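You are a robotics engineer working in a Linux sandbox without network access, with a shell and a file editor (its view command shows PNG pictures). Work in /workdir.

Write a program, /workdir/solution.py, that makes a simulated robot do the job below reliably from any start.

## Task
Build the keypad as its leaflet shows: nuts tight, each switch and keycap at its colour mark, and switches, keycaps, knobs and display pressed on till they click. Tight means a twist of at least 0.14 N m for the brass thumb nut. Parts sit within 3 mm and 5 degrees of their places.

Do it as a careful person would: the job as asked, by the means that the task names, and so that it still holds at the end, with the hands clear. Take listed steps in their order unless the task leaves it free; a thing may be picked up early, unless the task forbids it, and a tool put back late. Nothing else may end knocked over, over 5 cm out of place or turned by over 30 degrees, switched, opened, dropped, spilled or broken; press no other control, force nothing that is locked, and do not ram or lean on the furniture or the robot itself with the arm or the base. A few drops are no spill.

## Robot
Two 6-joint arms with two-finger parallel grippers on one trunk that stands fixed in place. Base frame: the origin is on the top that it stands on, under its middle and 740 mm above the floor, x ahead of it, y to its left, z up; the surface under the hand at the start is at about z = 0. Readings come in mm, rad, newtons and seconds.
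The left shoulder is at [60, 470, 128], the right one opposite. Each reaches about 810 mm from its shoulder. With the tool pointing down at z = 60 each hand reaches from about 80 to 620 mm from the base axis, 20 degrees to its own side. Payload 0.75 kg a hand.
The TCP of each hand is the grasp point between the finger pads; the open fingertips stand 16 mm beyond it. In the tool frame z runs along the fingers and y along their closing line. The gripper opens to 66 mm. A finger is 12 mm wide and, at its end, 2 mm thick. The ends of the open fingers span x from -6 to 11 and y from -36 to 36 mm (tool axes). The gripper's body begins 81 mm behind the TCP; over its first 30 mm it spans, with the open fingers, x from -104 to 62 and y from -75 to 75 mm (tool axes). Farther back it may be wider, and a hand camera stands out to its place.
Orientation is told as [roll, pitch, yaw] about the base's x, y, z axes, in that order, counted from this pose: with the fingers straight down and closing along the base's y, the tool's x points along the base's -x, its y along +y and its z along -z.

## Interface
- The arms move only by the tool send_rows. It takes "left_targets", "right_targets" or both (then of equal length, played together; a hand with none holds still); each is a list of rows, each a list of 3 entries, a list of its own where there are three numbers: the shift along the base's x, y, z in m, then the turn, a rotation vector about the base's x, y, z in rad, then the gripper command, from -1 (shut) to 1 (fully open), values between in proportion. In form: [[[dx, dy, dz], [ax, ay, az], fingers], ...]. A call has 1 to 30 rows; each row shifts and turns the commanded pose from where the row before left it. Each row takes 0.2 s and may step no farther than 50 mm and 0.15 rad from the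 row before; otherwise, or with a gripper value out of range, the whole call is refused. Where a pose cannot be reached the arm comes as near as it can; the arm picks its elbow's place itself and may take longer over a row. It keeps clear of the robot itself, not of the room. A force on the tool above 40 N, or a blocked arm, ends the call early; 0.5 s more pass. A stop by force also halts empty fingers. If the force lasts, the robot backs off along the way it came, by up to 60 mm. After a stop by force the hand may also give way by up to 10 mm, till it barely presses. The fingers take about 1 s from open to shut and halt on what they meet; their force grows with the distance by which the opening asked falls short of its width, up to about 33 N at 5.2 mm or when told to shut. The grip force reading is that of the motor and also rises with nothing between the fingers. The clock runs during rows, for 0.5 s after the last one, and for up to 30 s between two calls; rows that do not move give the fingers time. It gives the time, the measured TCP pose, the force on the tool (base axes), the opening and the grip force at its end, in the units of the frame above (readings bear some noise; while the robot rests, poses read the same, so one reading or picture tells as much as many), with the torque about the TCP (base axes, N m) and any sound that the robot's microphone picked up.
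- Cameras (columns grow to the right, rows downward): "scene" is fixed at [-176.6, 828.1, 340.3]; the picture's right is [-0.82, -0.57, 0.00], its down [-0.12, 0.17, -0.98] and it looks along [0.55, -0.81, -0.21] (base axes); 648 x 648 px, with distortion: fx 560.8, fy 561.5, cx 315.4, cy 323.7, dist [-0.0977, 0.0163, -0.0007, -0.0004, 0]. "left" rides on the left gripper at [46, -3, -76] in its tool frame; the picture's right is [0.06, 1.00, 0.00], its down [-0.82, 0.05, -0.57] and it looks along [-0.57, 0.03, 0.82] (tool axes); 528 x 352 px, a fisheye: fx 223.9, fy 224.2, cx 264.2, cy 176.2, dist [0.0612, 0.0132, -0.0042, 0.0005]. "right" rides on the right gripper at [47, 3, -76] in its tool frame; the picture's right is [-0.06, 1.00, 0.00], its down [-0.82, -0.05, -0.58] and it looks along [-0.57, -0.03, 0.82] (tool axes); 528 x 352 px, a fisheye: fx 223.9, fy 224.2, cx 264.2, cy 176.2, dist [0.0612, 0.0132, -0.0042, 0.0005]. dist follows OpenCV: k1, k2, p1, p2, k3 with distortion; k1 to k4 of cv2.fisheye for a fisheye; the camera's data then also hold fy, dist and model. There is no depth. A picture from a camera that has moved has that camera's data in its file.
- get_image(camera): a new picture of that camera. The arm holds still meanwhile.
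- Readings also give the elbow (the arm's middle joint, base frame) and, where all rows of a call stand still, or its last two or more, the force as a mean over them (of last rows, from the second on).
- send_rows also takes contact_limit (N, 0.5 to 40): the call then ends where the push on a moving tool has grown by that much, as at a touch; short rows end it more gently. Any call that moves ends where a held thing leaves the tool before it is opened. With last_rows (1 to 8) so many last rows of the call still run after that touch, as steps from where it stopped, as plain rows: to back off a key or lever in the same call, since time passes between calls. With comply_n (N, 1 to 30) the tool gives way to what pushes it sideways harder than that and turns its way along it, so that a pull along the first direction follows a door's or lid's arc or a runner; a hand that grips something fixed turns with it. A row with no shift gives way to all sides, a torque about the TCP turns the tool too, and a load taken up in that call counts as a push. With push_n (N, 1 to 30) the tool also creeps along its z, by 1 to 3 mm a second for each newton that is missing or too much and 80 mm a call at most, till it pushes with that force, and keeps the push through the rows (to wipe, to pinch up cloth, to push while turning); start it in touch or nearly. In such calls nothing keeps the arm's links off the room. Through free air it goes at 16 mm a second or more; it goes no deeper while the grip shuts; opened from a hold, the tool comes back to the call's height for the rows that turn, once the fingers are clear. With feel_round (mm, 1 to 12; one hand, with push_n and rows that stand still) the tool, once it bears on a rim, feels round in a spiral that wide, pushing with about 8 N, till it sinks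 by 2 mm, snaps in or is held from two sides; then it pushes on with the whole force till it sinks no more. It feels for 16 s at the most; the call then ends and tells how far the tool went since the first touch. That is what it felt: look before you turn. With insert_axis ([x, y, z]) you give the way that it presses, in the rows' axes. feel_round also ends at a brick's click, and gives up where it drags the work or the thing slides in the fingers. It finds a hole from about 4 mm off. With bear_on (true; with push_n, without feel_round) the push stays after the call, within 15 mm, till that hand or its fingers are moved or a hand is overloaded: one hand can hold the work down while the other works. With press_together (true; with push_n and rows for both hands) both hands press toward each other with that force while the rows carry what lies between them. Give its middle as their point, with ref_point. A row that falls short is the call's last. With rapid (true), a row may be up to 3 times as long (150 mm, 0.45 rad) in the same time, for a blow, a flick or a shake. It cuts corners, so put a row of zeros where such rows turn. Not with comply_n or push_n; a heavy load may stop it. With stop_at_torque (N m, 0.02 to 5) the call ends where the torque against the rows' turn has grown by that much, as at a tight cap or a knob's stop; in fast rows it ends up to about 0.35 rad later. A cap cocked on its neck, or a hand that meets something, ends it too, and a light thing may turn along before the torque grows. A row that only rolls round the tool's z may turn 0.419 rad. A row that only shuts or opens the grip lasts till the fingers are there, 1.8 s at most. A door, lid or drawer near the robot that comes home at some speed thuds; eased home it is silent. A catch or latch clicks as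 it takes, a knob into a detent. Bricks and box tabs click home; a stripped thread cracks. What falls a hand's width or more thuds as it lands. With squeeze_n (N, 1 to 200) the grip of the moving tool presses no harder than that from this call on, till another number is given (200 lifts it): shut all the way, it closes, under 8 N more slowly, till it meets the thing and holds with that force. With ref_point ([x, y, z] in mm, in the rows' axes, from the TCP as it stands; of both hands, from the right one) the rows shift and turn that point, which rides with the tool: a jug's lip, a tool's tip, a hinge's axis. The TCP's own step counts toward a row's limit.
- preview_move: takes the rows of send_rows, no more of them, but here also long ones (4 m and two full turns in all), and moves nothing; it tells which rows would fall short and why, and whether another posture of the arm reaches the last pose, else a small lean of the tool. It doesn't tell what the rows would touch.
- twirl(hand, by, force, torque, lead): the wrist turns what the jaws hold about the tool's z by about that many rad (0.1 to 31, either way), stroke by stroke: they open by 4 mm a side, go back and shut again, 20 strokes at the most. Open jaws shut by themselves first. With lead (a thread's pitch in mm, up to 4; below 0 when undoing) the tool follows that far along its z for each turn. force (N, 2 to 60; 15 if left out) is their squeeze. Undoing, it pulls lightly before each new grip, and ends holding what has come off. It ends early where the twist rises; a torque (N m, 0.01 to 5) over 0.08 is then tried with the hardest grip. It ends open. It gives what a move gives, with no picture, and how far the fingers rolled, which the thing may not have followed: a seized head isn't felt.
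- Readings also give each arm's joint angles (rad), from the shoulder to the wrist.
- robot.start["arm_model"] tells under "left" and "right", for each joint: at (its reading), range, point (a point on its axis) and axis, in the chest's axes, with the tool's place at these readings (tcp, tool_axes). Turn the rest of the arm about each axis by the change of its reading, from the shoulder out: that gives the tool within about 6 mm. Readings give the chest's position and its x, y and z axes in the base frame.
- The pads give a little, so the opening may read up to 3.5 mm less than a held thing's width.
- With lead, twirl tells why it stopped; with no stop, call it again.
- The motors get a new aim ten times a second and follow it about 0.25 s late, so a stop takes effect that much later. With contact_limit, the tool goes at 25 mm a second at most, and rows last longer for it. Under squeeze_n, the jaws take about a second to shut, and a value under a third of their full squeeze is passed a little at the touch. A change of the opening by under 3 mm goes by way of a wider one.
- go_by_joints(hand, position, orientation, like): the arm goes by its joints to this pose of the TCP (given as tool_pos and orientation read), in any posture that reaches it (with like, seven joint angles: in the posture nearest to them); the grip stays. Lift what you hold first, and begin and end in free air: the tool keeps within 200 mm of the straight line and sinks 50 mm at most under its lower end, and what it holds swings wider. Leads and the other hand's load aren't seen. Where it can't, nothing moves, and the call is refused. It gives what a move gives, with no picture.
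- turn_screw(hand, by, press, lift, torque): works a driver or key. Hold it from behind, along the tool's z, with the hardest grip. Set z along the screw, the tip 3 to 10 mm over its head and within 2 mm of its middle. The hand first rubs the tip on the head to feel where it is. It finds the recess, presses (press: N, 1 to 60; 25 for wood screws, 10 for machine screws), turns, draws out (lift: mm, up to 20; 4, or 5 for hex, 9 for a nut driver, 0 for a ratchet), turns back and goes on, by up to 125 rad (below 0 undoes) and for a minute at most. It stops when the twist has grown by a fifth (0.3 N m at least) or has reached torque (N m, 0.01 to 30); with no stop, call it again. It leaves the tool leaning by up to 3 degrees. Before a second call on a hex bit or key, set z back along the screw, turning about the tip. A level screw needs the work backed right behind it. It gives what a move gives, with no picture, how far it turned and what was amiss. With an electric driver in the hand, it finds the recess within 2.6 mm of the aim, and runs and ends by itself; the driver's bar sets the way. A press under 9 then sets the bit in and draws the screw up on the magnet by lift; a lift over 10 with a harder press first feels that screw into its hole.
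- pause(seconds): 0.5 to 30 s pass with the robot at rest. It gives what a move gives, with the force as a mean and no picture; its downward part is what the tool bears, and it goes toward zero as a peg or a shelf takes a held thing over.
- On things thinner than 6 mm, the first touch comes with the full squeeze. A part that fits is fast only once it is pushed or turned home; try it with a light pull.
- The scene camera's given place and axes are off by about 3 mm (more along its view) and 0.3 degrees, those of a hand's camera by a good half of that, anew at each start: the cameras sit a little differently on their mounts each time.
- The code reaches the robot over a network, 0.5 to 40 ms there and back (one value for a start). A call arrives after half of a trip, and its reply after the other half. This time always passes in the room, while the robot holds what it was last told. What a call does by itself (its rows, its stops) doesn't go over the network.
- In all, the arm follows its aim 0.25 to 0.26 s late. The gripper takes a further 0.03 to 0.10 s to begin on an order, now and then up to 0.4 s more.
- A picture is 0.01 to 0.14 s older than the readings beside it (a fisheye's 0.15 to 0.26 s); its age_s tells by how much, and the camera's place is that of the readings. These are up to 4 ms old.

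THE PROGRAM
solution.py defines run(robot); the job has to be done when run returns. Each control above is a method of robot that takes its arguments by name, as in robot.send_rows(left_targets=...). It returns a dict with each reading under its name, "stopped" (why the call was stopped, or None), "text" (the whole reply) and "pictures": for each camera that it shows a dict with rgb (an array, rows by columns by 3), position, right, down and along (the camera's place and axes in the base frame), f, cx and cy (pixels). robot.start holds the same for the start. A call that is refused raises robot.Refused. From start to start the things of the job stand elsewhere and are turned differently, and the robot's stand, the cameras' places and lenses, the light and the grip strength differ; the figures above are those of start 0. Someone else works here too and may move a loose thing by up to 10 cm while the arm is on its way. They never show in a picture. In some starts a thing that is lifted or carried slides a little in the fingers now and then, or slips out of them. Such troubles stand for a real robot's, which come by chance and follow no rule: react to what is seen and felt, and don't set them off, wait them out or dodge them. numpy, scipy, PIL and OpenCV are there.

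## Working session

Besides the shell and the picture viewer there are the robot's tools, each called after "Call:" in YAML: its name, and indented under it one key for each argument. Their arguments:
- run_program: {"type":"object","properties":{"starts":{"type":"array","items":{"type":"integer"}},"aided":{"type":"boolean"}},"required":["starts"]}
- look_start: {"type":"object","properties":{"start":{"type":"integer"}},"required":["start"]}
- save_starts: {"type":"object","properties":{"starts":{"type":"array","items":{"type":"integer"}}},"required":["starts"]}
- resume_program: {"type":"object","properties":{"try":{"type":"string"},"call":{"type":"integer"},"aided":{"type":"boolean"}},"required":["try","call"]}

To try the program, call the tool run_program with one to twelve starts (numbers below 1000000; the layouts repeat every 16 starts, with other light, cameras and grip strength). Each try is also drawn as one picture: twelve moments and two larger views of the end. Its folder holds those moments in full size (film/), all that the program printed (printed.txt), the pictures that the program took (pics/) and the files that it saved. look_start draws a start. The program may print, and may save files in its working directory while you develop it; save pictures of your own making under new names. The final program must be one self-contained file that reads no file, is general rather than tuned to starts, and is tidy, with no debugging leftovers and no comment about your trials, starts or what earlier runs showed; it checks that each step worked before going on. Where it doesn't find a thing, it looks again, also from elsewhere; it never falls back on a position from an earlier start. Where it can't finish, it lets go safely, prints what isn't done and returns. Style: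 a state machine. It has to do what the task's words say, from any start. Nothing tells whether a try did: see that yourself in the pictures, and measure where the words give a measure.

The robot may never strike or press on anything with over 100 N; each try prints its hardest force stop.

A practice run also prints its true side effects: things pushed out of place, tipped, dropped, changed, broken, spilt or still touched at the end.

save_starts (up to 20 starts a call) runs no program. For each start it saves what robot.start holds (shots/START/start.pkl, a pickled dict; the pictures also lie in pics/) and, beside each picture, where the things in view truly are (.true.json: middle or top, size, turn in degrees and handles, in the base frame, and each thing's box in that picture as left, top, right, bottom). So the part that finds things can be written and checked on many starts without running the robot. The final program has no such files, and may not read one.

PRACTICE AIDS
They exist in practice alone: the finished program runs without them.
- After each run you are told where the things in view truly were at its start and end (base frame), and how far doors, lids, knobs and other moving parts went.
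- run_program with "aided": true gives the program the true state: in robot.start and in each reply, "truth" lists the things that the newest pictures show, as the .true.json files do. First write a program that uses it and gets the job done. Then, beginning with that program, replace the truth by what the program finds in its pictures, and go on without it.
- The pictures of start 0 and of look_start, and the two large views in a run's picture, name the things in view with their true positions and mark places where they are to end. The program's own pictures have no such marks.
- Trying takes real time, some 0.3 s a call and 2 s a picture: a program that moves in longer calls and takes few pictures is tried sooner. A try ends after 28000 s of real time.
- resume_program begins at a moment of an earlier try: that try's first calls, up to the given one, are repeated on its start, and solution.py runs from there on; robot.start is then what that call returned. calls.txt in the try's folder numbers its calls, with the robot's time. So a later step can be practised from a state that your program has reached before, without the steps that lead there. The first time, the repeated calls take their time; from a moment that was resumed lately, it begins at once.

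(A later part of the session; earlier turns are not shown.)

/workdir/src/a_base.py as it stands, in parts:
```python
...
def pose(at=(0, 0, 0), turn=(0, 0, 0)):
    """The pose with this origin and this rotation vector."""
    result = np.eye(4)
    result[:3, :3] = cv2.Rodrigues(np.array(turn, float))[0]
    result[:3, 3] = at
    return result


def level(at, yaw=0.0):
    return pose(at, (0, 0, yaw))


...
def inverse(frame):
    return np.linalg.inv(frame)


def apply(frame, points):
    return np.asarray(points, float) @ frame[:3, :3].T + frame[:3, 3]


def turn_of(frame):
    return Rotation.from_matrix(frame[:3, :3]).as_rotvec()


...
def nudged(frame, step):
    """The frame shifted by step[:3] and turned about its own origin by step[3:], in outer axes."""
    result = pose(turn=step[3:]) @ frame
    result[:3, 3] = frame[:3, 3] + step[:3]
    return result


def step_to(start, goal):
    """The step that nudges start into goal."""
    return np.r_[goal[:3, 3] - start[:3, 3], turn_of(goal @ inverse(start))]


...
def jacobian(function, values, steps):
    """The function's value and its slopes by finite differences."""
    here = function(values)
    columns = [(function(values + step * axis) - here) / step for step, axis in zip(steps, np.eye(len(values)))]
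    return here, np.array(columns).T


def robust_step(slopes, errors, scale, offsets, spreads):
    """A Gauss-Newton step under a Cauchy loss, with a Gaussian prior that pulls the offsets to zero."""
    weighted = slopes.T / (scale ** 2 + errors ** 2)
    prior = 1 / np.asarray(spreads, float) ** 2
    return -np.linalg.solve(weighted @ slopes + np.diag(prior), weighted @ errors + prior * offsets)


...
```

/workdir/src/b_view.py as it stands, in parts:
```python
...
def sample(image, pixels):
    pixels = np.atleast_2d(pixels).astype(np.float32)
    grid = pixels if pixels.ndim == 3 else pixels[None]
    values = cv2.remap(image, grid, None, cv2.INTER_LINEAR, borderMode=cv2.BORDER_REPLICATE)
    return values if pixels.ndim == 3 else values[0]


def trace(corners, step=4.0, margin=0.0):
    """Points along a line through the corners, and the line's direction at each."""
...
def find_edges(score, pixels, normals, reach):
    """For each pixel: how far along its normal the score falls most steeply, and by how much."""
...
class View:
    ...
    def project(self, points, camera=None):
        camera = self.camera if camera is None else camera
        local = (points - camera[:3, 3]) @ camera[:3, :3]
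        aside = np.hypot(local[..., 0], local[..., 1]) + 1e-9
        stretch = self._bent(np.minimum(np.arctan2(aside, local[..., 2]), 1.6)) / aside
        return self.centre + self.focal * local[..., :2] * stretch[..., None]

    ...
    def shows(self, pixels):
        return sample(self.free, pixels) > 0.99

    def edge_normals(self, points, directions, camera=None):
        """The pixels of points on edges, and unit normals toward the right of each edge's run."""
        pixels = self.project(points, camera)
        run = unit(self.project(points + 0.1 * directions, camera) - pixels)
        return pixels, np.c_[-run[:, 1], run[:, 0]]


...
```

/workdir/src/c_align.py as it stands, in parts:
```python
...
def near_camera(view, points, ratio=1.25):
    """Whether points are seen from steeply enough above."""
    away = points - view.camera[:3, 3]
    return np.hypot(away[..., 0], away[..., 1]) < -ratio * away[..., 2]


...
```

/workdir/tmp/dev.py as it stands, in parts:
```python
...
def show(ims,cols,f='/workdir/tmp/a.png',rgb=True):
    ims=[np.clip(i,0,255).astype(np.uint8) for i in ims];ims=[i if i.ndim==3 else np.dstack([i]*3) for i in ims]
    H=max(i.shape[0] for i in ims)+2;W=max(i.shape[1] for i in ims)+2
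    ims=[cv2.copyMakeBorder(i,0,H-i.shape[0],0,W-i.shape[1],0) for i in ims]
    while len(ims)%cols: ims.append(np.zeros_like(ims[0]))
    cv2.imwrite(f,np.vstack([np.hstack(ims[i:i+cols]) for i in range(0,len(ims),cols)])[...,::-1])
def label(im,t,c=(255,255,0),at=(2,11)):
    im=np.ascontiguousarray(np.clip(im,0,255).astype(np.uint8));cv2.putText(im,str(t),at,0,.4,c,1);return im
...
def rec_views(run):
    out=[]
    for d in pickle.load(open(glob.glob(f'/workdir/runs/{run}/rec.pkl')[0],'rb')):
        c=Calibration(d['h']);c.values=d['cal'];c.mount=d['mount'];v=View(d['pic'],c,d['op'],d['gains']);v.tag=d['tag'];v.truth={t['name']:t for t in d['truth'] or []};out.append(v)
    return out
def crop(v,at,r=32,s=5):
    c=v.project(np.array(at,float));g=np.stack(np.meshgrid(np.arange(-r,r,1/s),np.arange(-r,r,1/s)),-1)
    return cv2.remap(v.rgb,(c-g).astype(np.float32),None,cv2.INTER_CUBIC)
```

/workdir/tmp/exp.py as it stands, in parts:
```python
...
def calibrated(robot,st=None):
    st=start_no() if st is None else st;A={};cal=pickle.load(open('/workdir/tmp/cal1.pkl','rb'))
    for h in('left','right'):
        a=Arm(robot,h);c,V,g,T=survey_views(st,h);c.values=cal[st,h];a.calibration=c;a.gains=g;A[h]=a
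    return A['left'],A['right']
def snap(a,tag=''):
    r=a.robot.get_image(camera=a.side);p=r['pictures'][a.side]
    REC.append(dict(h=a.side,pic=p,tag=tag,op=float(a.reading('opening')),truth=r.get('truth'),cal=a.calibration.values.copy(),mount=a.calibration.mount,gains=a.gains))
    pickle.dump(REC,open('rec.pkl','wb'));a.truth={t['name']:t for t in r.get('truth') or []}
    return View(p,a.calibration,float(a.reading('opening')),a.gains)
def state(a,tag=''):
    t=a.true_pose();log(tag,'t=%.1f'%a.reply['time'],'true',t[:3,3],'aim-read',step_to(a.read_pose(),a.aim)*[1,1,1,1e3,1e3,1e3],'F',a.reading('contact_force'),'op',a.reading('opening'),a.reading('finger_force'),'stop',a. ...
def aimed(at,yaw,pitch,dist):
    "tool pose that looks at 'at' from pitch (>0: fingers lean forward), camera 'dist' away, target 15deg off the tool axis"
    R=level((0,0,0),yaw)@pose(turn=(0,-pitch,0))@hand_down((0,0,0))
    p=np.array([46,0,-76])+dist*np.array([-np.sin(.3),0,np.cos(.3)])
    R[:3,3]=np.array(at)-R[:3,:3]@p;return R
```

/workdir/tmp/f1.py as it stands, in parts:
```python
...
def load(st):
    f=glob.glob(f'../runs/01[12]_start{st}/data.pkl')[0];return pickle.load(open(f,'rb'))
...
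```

View /workdir/tmp/a.png

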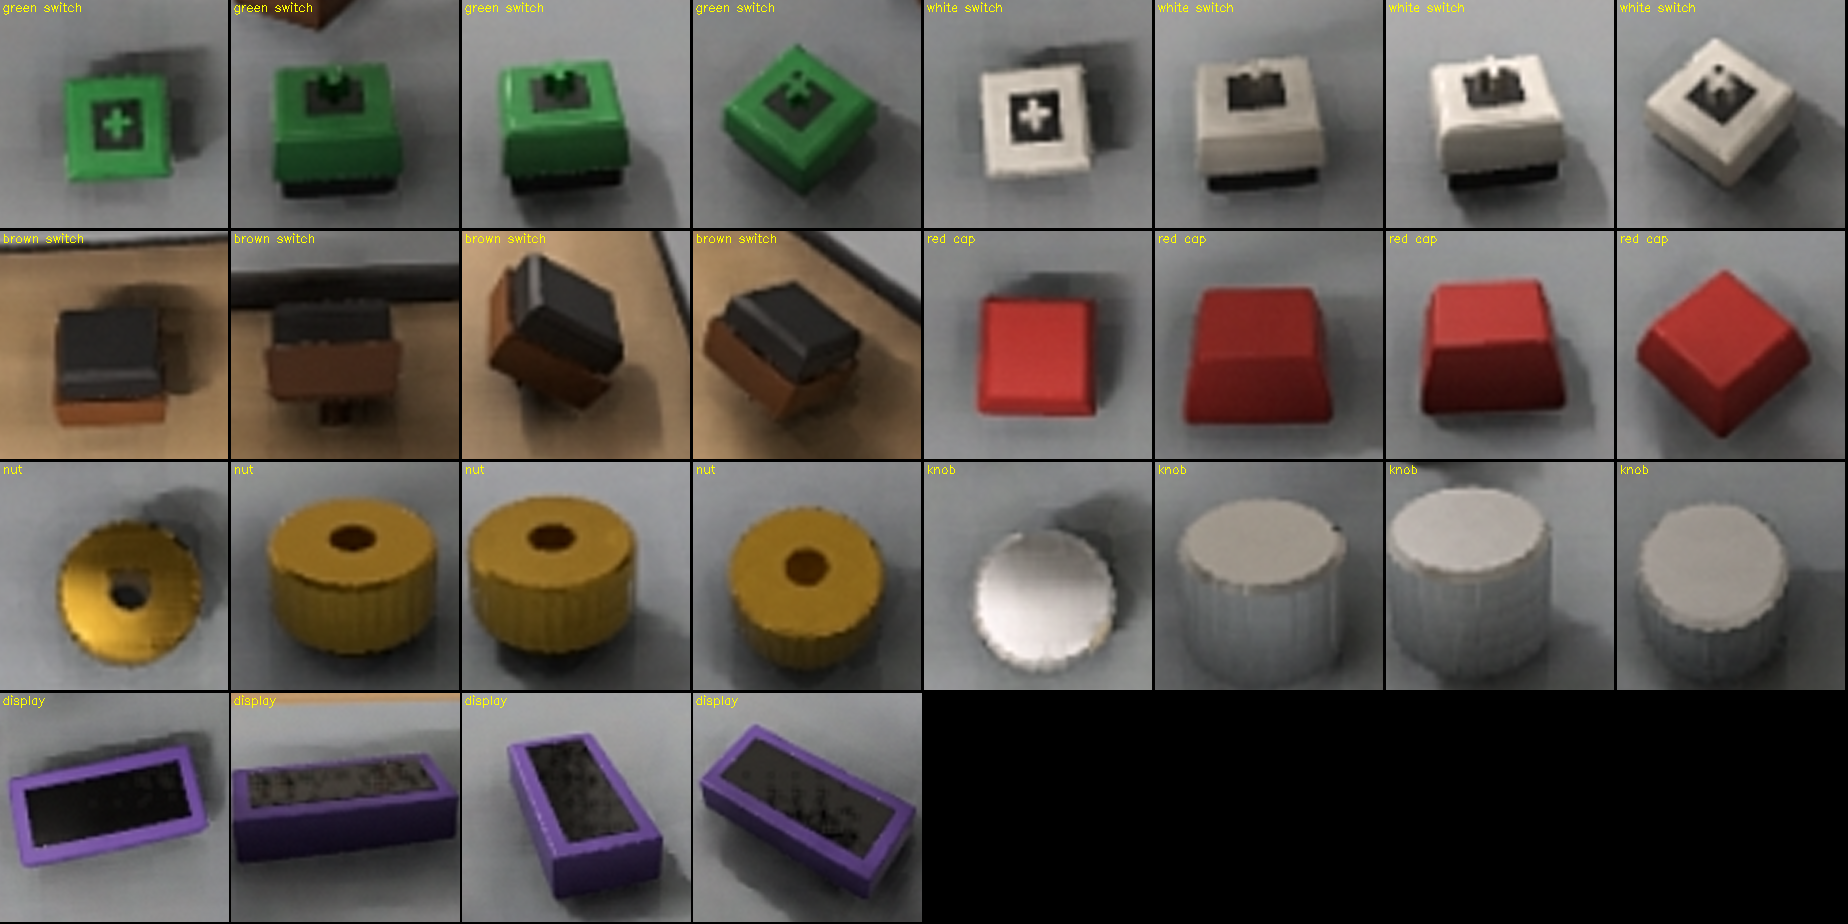

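```bash
cd /workdir/tmp; cat > t4.py <<'EOF'
from dev import *
V=rec_views('013_start0')[28:]
show([label(v.rgb[::-1,::-1][100:,90:-90]*1.2,(i+28,v.tag[0])) for i,v in enumerate(V)],5)
EOF
python3 t4.py
```

```text
(no output)
```

View /workdir/tmp/a.png

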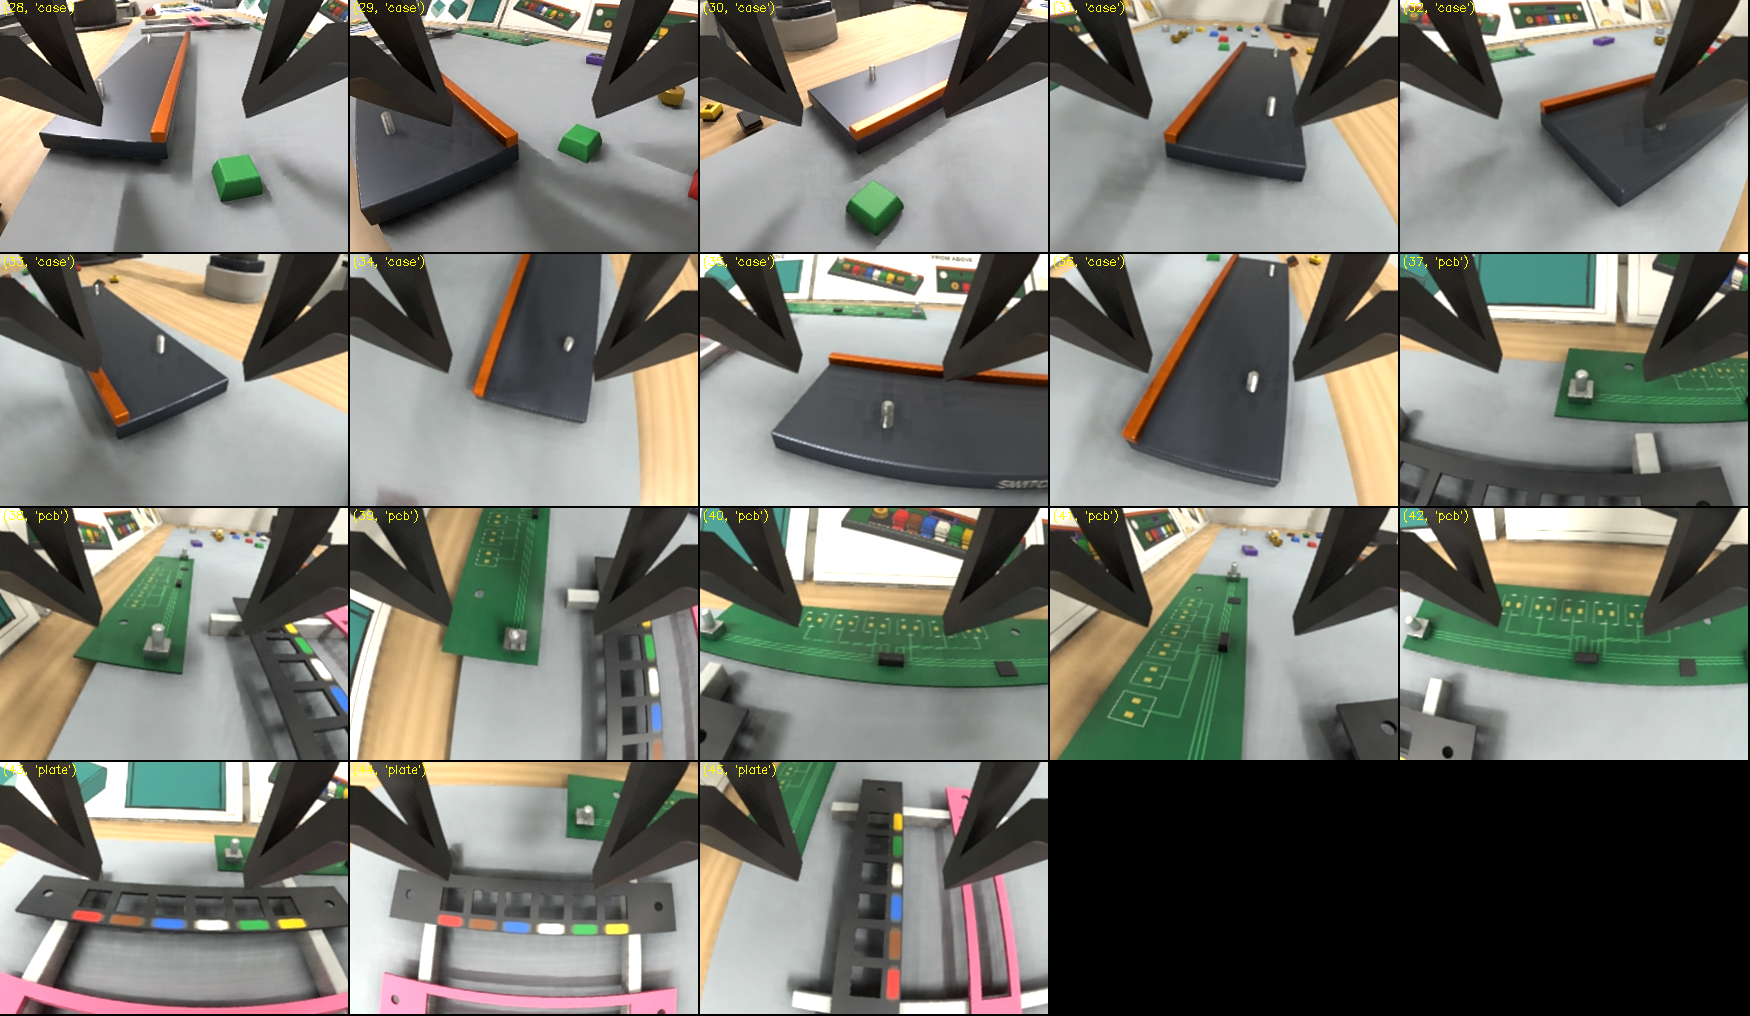

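```bash
cd /workdir; cat > src/d_boards.py <<'EOF'


# ---------------------------------------------------------------- the large parts, followed by their outlines

def score_image(view, name):
    """An image that is high on things of this look and low around them."""
    red, green, blue = cv2.split(view.rgb)
    if name == "green":
        return 2 * np.maximum(green - np.maximum(red, blue), 0)
    if name == "pink":
        return np.maximum(np.minimum(red - green, 3 * (blue - green) + 30), 0)
    if name == "orange":
        return np.maximum(red - green / 2 - blue / 2, 0)
    brightest = np.maximum(np.maximum(red, green), blue)
    return brightest if name == "bright" else -brightest


class Outline:
    """Points on the top edges of a block; its look tells the block from what lies beside it."""

    def __init__(self, look, middle, size, top, depth=0.0, hole=False, step=3.0):
        corners = np.array([(-1, -1), (1, -1), (1, 1), (-1, 1), (-1, -1)]) * np.array(size) / 2 + middle
        corners = np.c_[corners[::-1] if hole else corners, np.full(5, top)]
        self.look, self.depth = look, depth
        self.points, self.directions = trace(corners, step, margin=1.5)
        self.outward = np.cross(self.directions, (0, 0, 1))


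def block(middle, size, bottom, top):
    """The lowest and the highest corner of a box."""
    half = np.array(size) / 2
    return np.array([np.r_[middle - half, bottom], np.r_[middle + half, top]])


def hidden(eye, points, blocks):
    """Which points the blocks hide from the eye."""
    result = np.zeros(len(points), bool)
    toward = eye - points
    toward[np.abs(toward) < 1e-6] = 1e-6
    for low, high in blocks:
        first, second = (low - points) / toward, (high - points) / toward
        enter, leave = np.minimum(first, second).max(axis=1), np.maximum(first, second).min(axis=1)
        result |= (enter < leave) & (leave > 0.01) & (enter < 1)
    return result


def measure_outlines(view, outlines, frame, reach, blocks=(), free=None):
    """Finds the outlines near where they are expected.

    Returns the points in the part's frame, where the picture has them, and weighted edge normals."""
    eye = apply(inverse(frame), view.camera[:3, 3])
    scores, rows = {}, []
    for outline in outlines:
        side_shows = np.sum((eye - outline.points) * outline.outward, axis=1) > 0
        drop = np.outer(side_shows * outline.depth, (0, 0, 1))
        thin = outline.depth < 2
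        points = outline.points - drop * (0.5 if thin else 1)
        pixels, normals = view.edge_normals(apply(frame, points), outline.directions @ frame[:3, :3].T)
        side = np.abs(np.sum((view.project(apply(frame, outline.points - drop))
                              - view.project(apply(frame, outline.points))) * normals, axis=1))
        if outline.look not in scores:
            scores[outline.look] = score_image(view, outline.look)
        offsets, strength = find_edges(scores[outline.look], pixels, normals, reach)
        found = pixels + normals * offsets[:, None]
        usable = (strength > 10) & (np.abs(offsets) < reach) & ~hidden(eye, points, blocks)
        for margin in (-2.5, 2.5):
            usable &= sample(view.free if free is None else free, found + margin * normals) > 0.99
        usable &= near_camera(view, apply(frame, points), 1.8)
        weights = 1 / np.hypot(1, np.minimum(side, 2.0))
        rows.append((points[usable], found[usable], (normals * weights[:, None])[usable]))
    return [np.vstack(column) for column in zip(*rows)]


def follow_outlines(view, outlines, frame, spreads, reaches=(8, 6, 4, 3, 2, 2), blocks=(), free=None):
    """Fits a part's pose to one picture. Returns the pose and the number of edge points that agree."""
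    step, errors = np.zeros(6), np.zeros(0)
    for reach in reaches:
        points, found, normals = measure_outlines(view, outlines, nudged(frame, step), reach, blocks, free)

        def misses(values):
            return np.sum((view.project(apply(nudged(frame, values), points)) - found) * normals, axis=1)

        for _ in range(2):
            errors, slopes = jacobian(misses, step, [0.01] * 3 + [1e-4] * 3)
            step = step + robust_step(slopes, errors, reach / 4, step, np.array(spreads) / 3)
    return nudged(frame, step), int(np.sum(np.abs(errors) < 0.6))
EOF
cd tmp; cat > t5.py <<'EOF'
from dev import *
from scipy.optimize import least_squares
V=rec_views('013_start0')[28:37]
def case(x): # thickness, rim y0,y1, rim top, rim half len
    return [Outline('dark',(0,0),(244,70),x[0],x[0]),Outline('orange',(0,(x[1]+x[2])/2),(2*x[4],x[2]-x[1]),x[3],x[3]-x[0])]
ims=[]
x=np.array([10,29.5,34.5,15,121.])
F=[level((238,10,8),np.radians(-100))]*9
for it in range(3):
  for i,v in enumerate(V):
    F[i],n=follow_outlines(v,case(x),F[i],[20,20,3,.02,.02,.1],(16,16,12,8,6,4,3,2,2) if it==0 else (3,2,2))
    if it==2: print(F[i][:3,3],np.degrees(turn_of(F[i])),n)
def draw(v,f,pts,at,r,s):
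    im=np.clip(crop(v,apply(f,at),r,s)*1.5,0,255).astype(np.uint8);c=v.project(apply(f,at))
    for p in v.project(apply(f,pts)): cv2.circle(im,tuple(np.round(((c-p)+r)*s*8).astype(int).tolist()),7,(0,255,255),-1,shift=3)
    return im
P=np.vstack([o.points-[0,0,k*o.depth] for o in case(x) for k in(0,1)]+[[(sx*76+dx,-15+dy,z) for sx in(-1,1) for z in (10,24) for dx,dy in((0,0),(2.5,0),(-2.5,0),(0,2.5),(0,-2.5))]])
show([draw(V[i],F[i],P,np.array(a),75,3) for i,a in((0,(110,0,10)),(2,(110,10,10)),(3,(-110,0,10)),(5,(-110,0,10)),(6,(-100,0,10)),(7,(-100,0,10)),(8,(-100,0,10)),(1,(110,0,10)))],4)
pickle.dump(F,open('F.pkl','wb'))
EOF
python3 t5.py
```

```text
[229.49   1.15   9.75] [  -0.15   -0.5  -100.02] 38
[230.75   6.46   9.57] [ -0.26  -0.01 -99.63] 37
[230.83   4.01   9.18] [   0.39    0.14 -100.32] 63
[230.62   4.69  10.48] [   0.33    0.2  -100.64] 44
[232.67   5.24   9.71] [   0.54    0.13 -100.38] 58
[230.35   4.99   9.92] [  1.09  -1.73 -99.54] 72
[229.87   6.92   8.49] [  -0.13    1.   -100.66] 223
[240.36   5.31   9.33] [  -0.12    0.05 -100.31] 54
[230.5    6.26   9.59] [   0.31    0.33 -100.65] 149
```

View /workdir/tmp/a.png

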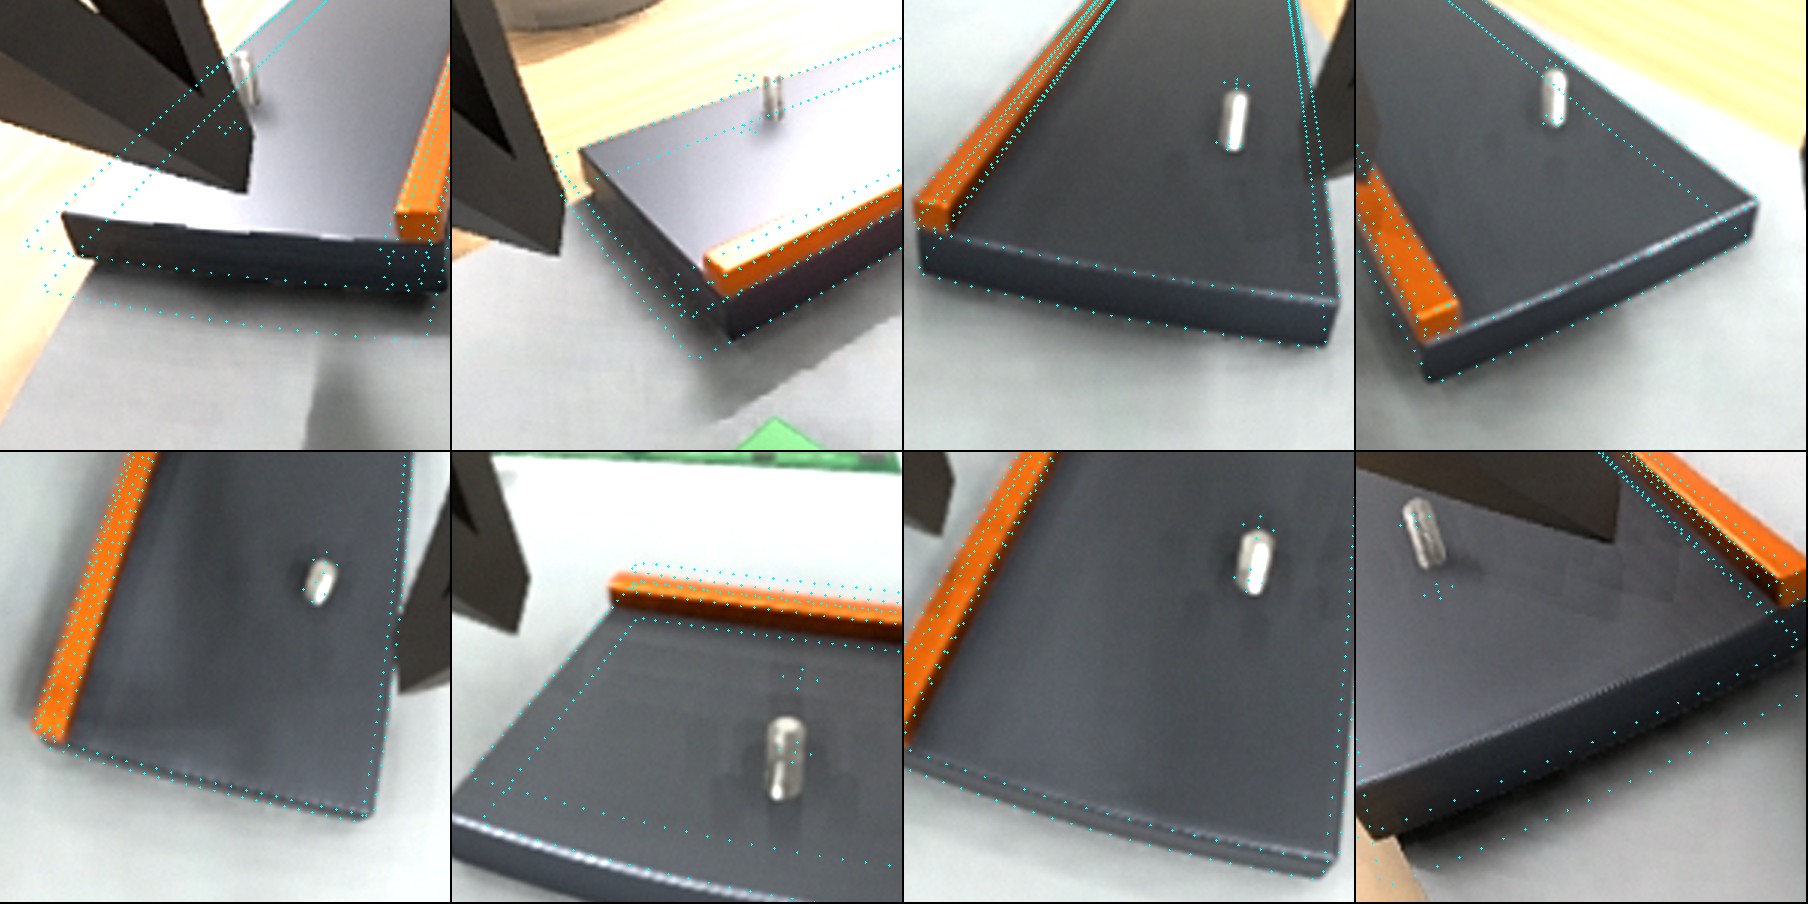

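```bash
cd /workdir/tmp; cat > t6.py <<'EOF'
from dev import *
from scipy.optimize import least_squares
V=rec_views('013_start0')[28:37];F=pickle.load(open('F.pkl','rb'))
T={3:((904,0),(-110,0,10),dict(ft=(1337,298),fb=(1329,346),bt=(918,228),bb=(922,272),rbt=(916,205),rft=(947,207),rfb=(949,230),sb=(1233,146),st=(1237,94))),
5:((1356,0),(-110,0,10),dict(ft=(1757,202),fb=(1752,238),bt=(1424,346),bb=(1429,381),rbt=(1421,317),rft=(1456,303),rfb=(1459,328),sb=(1555,120),st=(1555,73))),
7:((452,452),(-100,0,10),dict(ft=(453,815),rfb=(611,604),rft=(611,582),rbt=(620,572),sb=(784,793),st=(787,722))),
8:((904,452),(-100,0,10),dict(ft=(1338,857),fb=(1326,878),sb=(1251,588),st=(1257,536))),
6:((0,452),(-100,0,10),dict(ft=(375,808),rbt=(35,725),rft=(68,733),sb=(317,597),st=(322,568)))}
def res(x):
    th,ry,rt,sy,st,sx=x[:6];P=dict(ft=(-122,-35,th),fb=(-122,-35,0),bt=(-122,35,th),bb=(-122,35,0),rbt=(-122,35,rt),rft=(-122,ry,rt),rfb=(-122,ry,th),sb=(sx,sy,th),st=(sx,sy,st));r=[]
    for k,(i,(o,a,pts)) in enumerate(T.items()):
        v=V[i];c=v.project(apply(F[i],a));f=nudged(level((230.5,5.5,9.5),np.radians(-100.4)),x[6+6*k:12+6*k])
        for n,p in pts.items(): r+=list((v.project(apply(f,P[n]))-(c-((np.array(p)-o)/3-75)))/.4)
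        r+=list(x[6+6*k:12+6*k]/[1.5,1.5,1.5,.005,.005,.005])
    return r
s=least_squares(res,np.r_[10,29,15,-15,24,-76,np.zeros(30)],loss='soft_l1');print(s.x[:6],np.std(s.fun));print(s.x[6:].reshape(5,6)*[1,1,1,57,57,57])
V=rec_views('013_start0')
ims=[]
for i in (37,38,39,40,41,42,43,44,45): pass
show([label(crop(V[i],a,r,s)*1.3,i) for i,a,r,s in((37,(449,258,16),28,8),(38,(449,258,16),28,8),(39,(449,258,16),28,8),(40,(444,150,12),28,8),(41,(444,150,12),28,8),(42,(444,150,12),28,8),(43,(388,318,22),56,4),(44,(388,345,22),56,4))],4)
EOF
python3 t6.py
```

```text
[  9.84  29.14  15.45 -15.33  22.37 -76.96] 1.7823616934613702
[[-0.35 -2.54  0.33  0.14  0.04 -0.06]
 [-2.1  -1.21 -0.52 -0.17 -0.32 -0.02]
 [ 2.03  0.54 -0.02  0.06 -0.45  0.39]
 [ 0.13  0.08 -0.05  0.16  0.17  0.05]
 [-0.86 -0.47 -2.58  0.01  0.05  0.17]]
```

View /workdir/tmp/a.png

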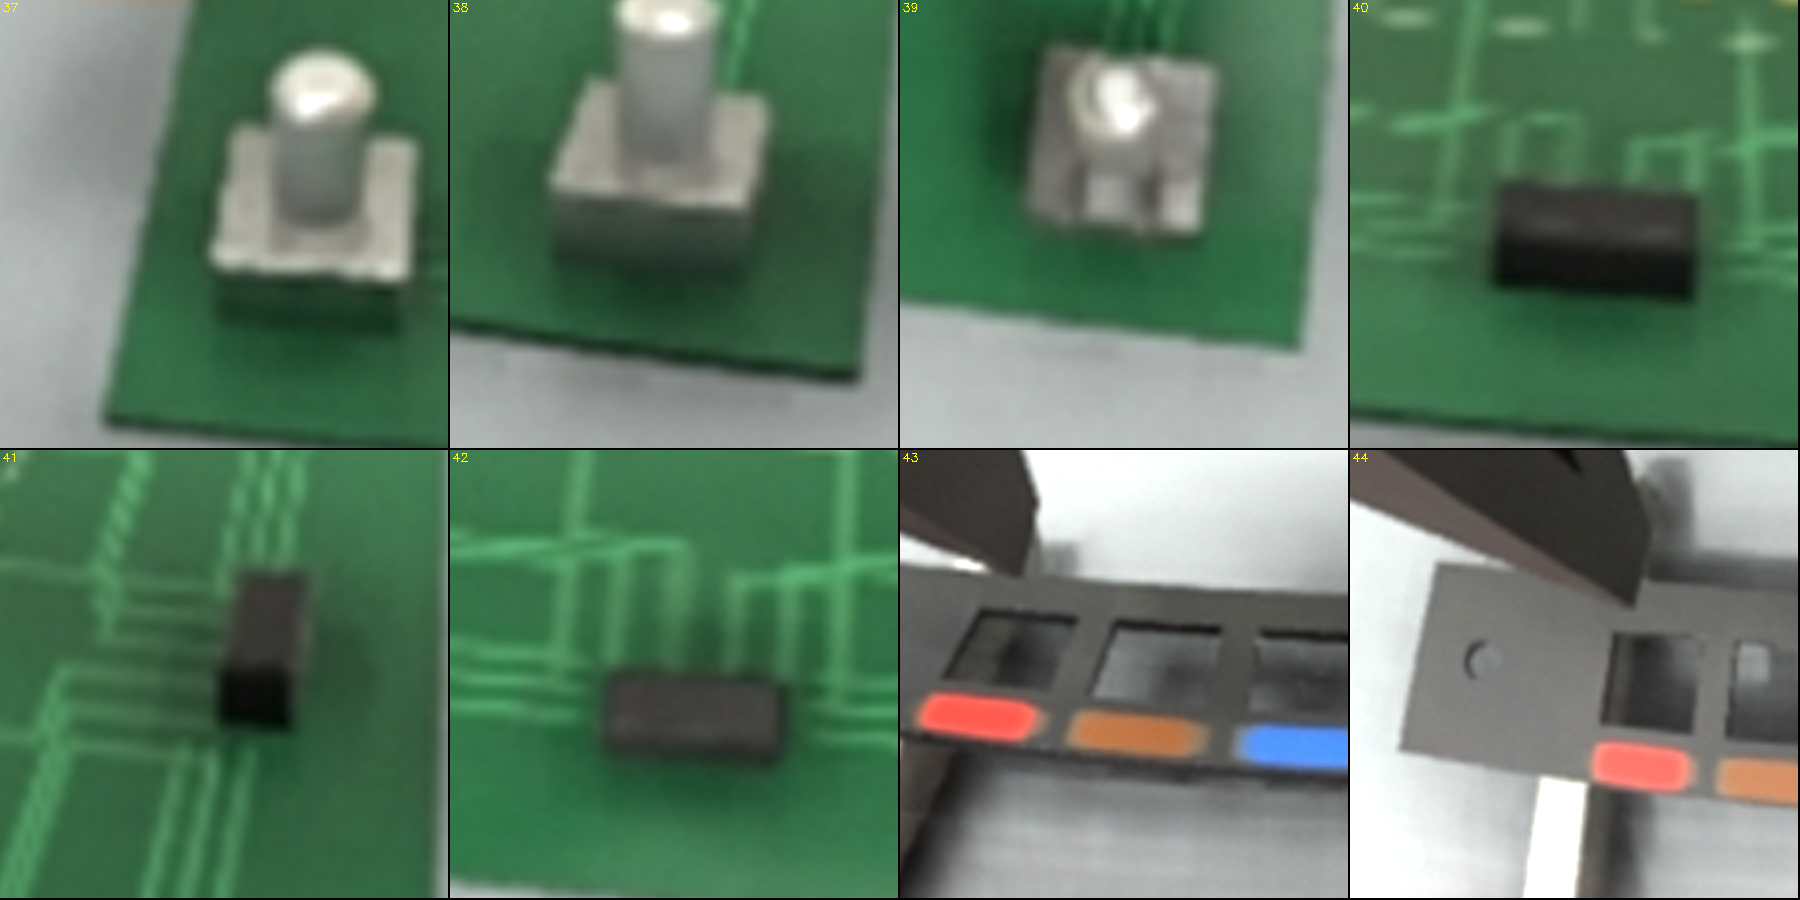

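```bash
cd /workdir
cat > src/e_small.py <<'EOF'


# ---------------------------------------------------------------- the small parts, fitted by drawing them

BODY, BLACK = 0, 1
FINE = 4    # drawn points to a pixel's side


def square(length, width, height):
    return np.c_[np.array([(-1, -1), (1, -1), (1, 1), (-1, 1)]) * (length / 2, width / 2), np.full(4, height)]


def circle(diameter, height):
    angles = np.arange(18) * np.pi / 9
    return np.c_[diameter / 2 * np.cos(angles), diameter / 2 * np.sin(angles), np.full(18, height)]


class Shape:
    """A stack of solids, each given as (lower ring, upper ring, material, dark inlay on top or None)."""

    def __init__(self, solids, period, rests):
        self.period, self.rests = period, rests     # the turn after which it looks alike; tilts it can lie at
        self.materials, self.faces, corners = [BODY], [], []
        for lower, upper, material, inlay in solids:
            count, group = len(lower), max(1, len(lower) // 6)
            faces = [([lower[i], lower[(i + 1) % count], upper[(i + 1) % count], upper[i]], material, i % group == 0)
                     for i in range(count)]
            faces += [(lower[::-1], material, True), (upper, material, True)]
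            faces += [] if inlay is None else [(inlay, BLACK, True)]
            for ring, face_material, own_colour in faces:
                if own_colour:
                    self.materials.append(face_material)
                span = slice(len(corners), len(corners) + len(ring))
                self.faces.append((span, len(self.materials) - 1, lower[0, 2], upper[0, 2]))
                corners.extend(ring)
        self.corners, self.materials = np.array(corners), np.array(self.materials)
        self.anchors = np.array([self.corners[face[0]][0] for face in self.faces])
        self.normals = np.array([np.cross(*np.diff(self.corners[face[0]][:3], axis=0)) for face in self.faces])
        self.spans = np.array([face[2:] for face in self.faces])
        self.height = self.corners[:, 2].max()
        self.middle = np.array([0, 0, self.height / 2])
        self.size = np.ptp(self.corners, axis=0)

    def resting(self, at, floor, yaw=0.0, tilt=0.0):
        """Its pose when it lies on the floor with its middle over this point."""
        frame = level((0, 0, 0), yaw) @ pose(turn=(tilt, 0, 0))
        frame[:2, 3] = at[:2] - apply(frame, self.middle)[:2]
        frame[2, 3] = floor - self.lowest(frame)
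        return frame

    def lowest(self, frame):
        return apply(frame, self.corners)[:, 2].min()

    def moved(self, frame, step):
        """The pose nudged about the part's middle."""
        return nudged(frame @ pose(self.middle), step) @ pose(-self.middle)


class Patch:
    """The piece of a picture around a small part."""

    def __init__(self, view, at, radius):
        self.view = view
        self.scale = view.focal[0] / np.linalg.norm(at - view.camera[:3, 3])
        half = int(radius * self.scale) + 5
        self.corner = np.round(view.project(at)) - half
        grid = self.corner + np.stack(np.meshgrid(np.arange(2 * half + 1), np.arange(2 * half + 1)), axis=-1)
        self.rgb, self.free = sample(view.rgb, grid), view.shows(grid).astype(np.float32)
        self.size = 2 * half + 1
        cell = np.arange(self.size * FINE) // FINE
        self.cells = (cell[:, None] * self.size + cell).ravel()

    def labels(self, shape, frame):
        """A finely drawn picture of which face shows where; 0 is the background."""
        pixels = (self.view.project(apply(frame, shape.corners)) - self.corner + 0.5) * FINE - 0.5
        pixels = np.round(np.clip(pixels, -3000, 3000) * 8).astype(np.int32)
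        eye = apply(inverse(frame), self.view.camera[:3, 3])
        facing = np.flatnonzero(np.sum((eye - shape.anchors) * shape.normals, axis=1) > 0)
        farness = np.abs(np.clip(eye[2], shape.spans[facing, 0], shape.spans[facing, 1]) - eye[2])
        labels = np.zeros((self.size * FINE,) * 2, np.uint8)
        for index in facing[np.argsort(-farness, kind="stable")]:
            span, label = shape.faces[index][:2]
            cv2.fillConvexPoly(labels, pixels[span], label, shift=3)
        return labels

    def cover(self, shape, frame, blur):
        """Each pixel's share of each face."""
        count = len(shape.materials)
        shares = np.bincount(self.cells * count + self.labels(shape, frame).ravel(), minlength=self.size ** 2 * count)
        shares = shares.reshape(self.size, self.size, count).astype(np.float32) / FINE ** 2
        return cv2.GaussianBlur(shares, (0, 0), blur)

    def paint(self, shape, frame, blur, colours, background):
        """The picture that the part would give."""
        table = np.zeros((256, 1, 4), np.float32)
        table[0, 0, 3], table[1:len(colours) + 1, 0, :3] = 1, colours
        drawn = cv2.resize(np.take(table[:, 0], self.labels(shape, frame), axis=0), (self.size,) * 2,
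                           interpolation=cv2.INTER_AREA)
        drawn = cv2.GaussianBlur(drawn, (0, 0), blur)
        return drawn[..., :3] + drawn[..., 3:] * background

    def filled_in(self, known):
        """The picture with its other pixels filled in from the known ones nearby."""
        total = np.dstack([self.rgb, np.ones_like(known)]) * (known * self.free)[..., None]
        total = sum(weight * cv2.GaussianBlur(total, (0, 0), blur) for weight, blur in ((1, 1.5), (0.01, 4), (1e-4, 12)))
        return total[..., :3] / (total[..., 3:] + 1e-12)

    def face_colours(self, cover, background):
        """The colour of each face that explains the picture best."""
        faces = cover[..., 1:].reshape(self.size ** 2, -1)
        rest = (self.rgb - cover[..., :1] * background).reshape(-1, 3)
        weighted = faces.T * self.free.ravel()
        mean = weighted.sum(axis=0) @ rest / (weighted.sum(axis=0) @ faces.sum(axis=1) + 1e-6)
        ridge = 0.3 * np.eye(faces.shape[1])
        return np.clip(mean + np.linalg.solve(weighted @ faces + ridge, weighted @ (rest - faces.sum(1)[:, None] * mean)),
                       0, 300)


def fit_shape(patches, shape, frame, spreads, rounds=8, prior=None):
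    """Fits a small part's pose to pictures. spreads tells how far it may be off the prior; 0 holds a value."""
    prior = frame if prior is None else prior
    spreads = np.array(spreads, float)
    free = np.flatnonzero(spreads)
    step = step_to(prior @ pose(shape.middle), frame @ pose(shape.middle))
    values = np.r_[step[free], 0.0]
    probes = np.r_[np.array([0.4, 0.4, 0.4, 0.04, 0.04, 0.04])[free] * 2 / patches[0].scale, 0.15]

    def placed(trial):
        step[free] = trial[:-1]
        return shape.moved(prior, step), np.clip(1.0 + trial[-1], 0.4, 2.5)

    for _ in range(rounds):
        now, blur = placed(values)
        parts = []
        for patch in patches:
            cover = patch.cover(shape, now, blur)
            background = patch.filled_in((cover[..., 0] > 0.985).astype(np.float32))
            parts.append((patch, patch.face_colours(cover, background), background,
                          (cover[..., 0] < 0.985) & (patch.free > 0)))

        def misses(trial):
            return np.concatenate([(patch.paint(shape, *placed(trial), colours, background) - patch.rgb)[used].ravel()
                                   for patch, colours, background, used in parts])

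        slopes = np.array([(misses(values + probe * axis / 2) - misses(values - probe * axis / 2)) / probe
                           for probe, axis in zip(probes, np.eye(len(values)))]).T
        change = robust_step(slopes, misses(values), 20.0, values, np.r_[spreads[free], 1.0] / 4)
        values = values + np.clip(1.3 * change, -4 * probes, 4 * probes)
        if np.all(np.abs(change) < 0.08 * probes):
            break
    return placed(values)
EOF
cd tmp; cat > t7.py <<'EOF'
from dev import *
from scipy.optimize import least_squares
V=rec_views('013_start0')[:28]
def switch(x): return Shape([(square(x[0]-1.6,x[0]-1.6,0),square(x[0],x[0],1),BLACK,None),(square(x[0],x[0],1),square(x[0],x[0],x[1]),BLACK,None),(square(x[2],x[2],x[1]),square(x[3],x[3],x[4]),BODY,square(x[5],x[5],x[4])),(square(x[6],1.3,x[4]),square(x[6],1.3,x[7]),BODY,None),(square(1.3,x[6],x[4]),square(1.3,x[6],x[7]),BODY,None)],np.pi/2,[0])
def cap(x): return Shape([(square(x[0],x[0],0),square(x[1],x[1],x[2]),BODY,None)],np.pi/2,[0])
def nut(x): return Shape([(circle(x[3],0),circle(x[3],x[4]),BODY,None),(circle(x[0],x[4]),circle(x[0],x[1]),BODY,circle(x[2],x[1]))],0,[0])
def knob(x): return Shape([(circle(x[0],0),circle(x[0],x[1]),BODY,None)],0,[0])
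def disp(x): return Shape([(square(x[0],x[1],0),square(x[0],x[1],x[2]),BODY,square(x[3],x[4],x[2]))],np.pi,[0])
J=[(switch,[13.9,5,15.6,14.4,11,7.2,4.1,15],0,(251,-343),8,0,0),(switch,[13.9,5,15.6,14.4,11,7.2,4.1,15],4,(219,-270),8,.05,0),(switch,[13.9,5,15.6,14.4,11,7.2,4.1,15],8,(165,-148),0,-1.57,2.5),(cap,[18,15,10],12,(281,-199),8,-.07,0),(nut,[20,13,6,12,2],16,(364,-163),8,0,0),(knob,[20,16],20,(365,-269),8,0,0),(disp,[40,17,9,33,11],24,(418,-85),8,1.75,0)]
ims=[]
for f,x,i0,at,z,yaw,tilt in J:
    x=np.array(x,float);S=f(x);F=[S.resting(np.array(at),z,yaw,tilt)]*4;P=[Patch(v,apply(F[0],S.middle),S.size[0]/2+10) for v in V[i0:i0+4]];t=time.time()
    sp=[4,4,1,.3*(tilt>0),.3*(tilt>0),.3*(S.period>0)]
    for it in range(6):
        S=f(x);B=[]
        for k,p in enumerate(P):
            F[k],b=fit_shape([p],S,F[k],sp,10 if it==0 else 3);B.append(b)
        if it==0: print('time',(time.time()-t)/4)
        C=[]
        for k,p in enumerate(P):
            c=p.cover(S,F[k],B[k]);bg=p.filled_in((c[...,0]>.985).astype(np.float32));C.append((p.face_colours(c,bg),bg,c[...,0]<.985))
        def res(y):
            S=f(x+y[:len(x)]);return np.concatenate([(p.paint(S,nudged(F[k],np.r_[y[len(x)+3*k:len(x)+3*k+3],0,0,0]),B[k],*C[k][:2])-p.rgb)[C[k][2]].ravel() for k,p in enumerate(P)])
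        n=len(x)+12;A=np.array([(res(e*.2)-res(-e*.2))/.4 for e in np.eye(n)]).T
        y=robust_step(A,res(np.zeros(n)),20,np.zeros(n),[.3]*len(x)+[.3,.3,.02]*4);x+=y[:len(x)]*1.3
    print(f.__name__,x,np.array(B));print(np.array([np.r_[q[:3,3],np.degrees(turn_of(q))] for q in F]))
    for k,p in enumerate(P): ims+=[cv2.resize(a[::-1,::-1],(200,200),interpolation=cv2.INTER_CUBIC)*1.3 for a in (p.rgb,p.paint(S,F[k],B[k],*C[k][:2]))]
show(ims,8)
EOF
python3 t7.py
```

```text
time 0.30462396144866943
switch [13.94  5.26 16.31 13.94 10.91  7.22  3.92 14.91] [1.47 0.77 0.77 0.86]
[[ 251.62 -343.97    9.55    0.      0.      4.9 ]
 [ 249.7  -341.61    7.62    0.      0.      0.07]
 [ 249.09 -342.47    7.04    0.      0.     -0.54]
 [ 250.26 -342.23    7.42    0.      0.      0.46]]
time 0.2068500518798828
switch [13.98  5.02 15.74 14.19 11.26  7.06  4.1  14.94] [0.64 0.74 0.83 0.88]
[[ 218.51 -269.51    4.57    0.      0.      2.61]
 [ 218.75 -268.42    7.73    0.      0.      2.43]
 [ 218.24 -269.09    7.06    0.      0.      2.67]
 [ 218.79 -268.3     7.25    0.      0.      3.47]]
time 0.2860144376754761
switch [13.95  4.84 15.79 15.1  10.81  7.2   5.52 14.87] [1.13 0.9  0.5  0.53]
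[[ 170.07 -148.03   12.17   77.88  -93.86  -32.28]
 [ 165.76 -146.55   16.84  118.18 -119.25  -17.59]
 [ 165.77 -144.54   13.08  106.04 -107.14  -34.44]
 [ 166.72 -145.36   11.56  105.8  -107.13  -34.16]]
time 0.18295174837112427
cap [18.33 14.11  9.12] [0.86 0.79 0.93 0.85]
[[ 280.23 -198.78    5.25    0.      0.     -3.85]
 [ 282.54 -197.53    6.52    0.      0.     -4.63]
 [ 279.97 -196.12    7.13    0.      0.     -4.54]
 [ 281.56 -196.88    5.63    0.      0.     -3.84]]
time 0.2149488925933838
nut [19.91 12.97  5.65 12.    3.33] [2.5  0.83 0.79 0.93]
[[ 364.19 -169.18    7.79    0.      0.      0.  ]
 [ 365.61 -164.1     5.66    0.      0.      0.  ]
 [ 361.16 -161.18    5.93    0.      0.      0.  ]
 [ 361.92 -164.59    7.08    0.      0.      0.  ]]
time 0.24958127737045288
knob [19.34 13.99] [2.18 0.83 1.67 1.33]
[[ 370.48 -264.71    4.84    0.      0.      0.  ]
 [ 367.59 -268.35    4.7     0.      0.      0.  ]
 [ 360.96 -265.57    5.96    0.      0.      0.  ]
 [ 361.68 -268.35    6.66    0.      0.      0.  ]]
time 0.3725954294204712
disp [37.76 17.87  8.86 32.44 12.02] [0.65 0.77 0.77 0.76]
[[418.59 -83.58   4.38   0.     0.    97.9 ]
 [418.3  -84.03   7.94   0.     0.    98.02]
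 [417.98 -83.81   7.39   0.     0.    98.04]
 [418.33 -84.2    6.29   0.     0.    98.48]]
```

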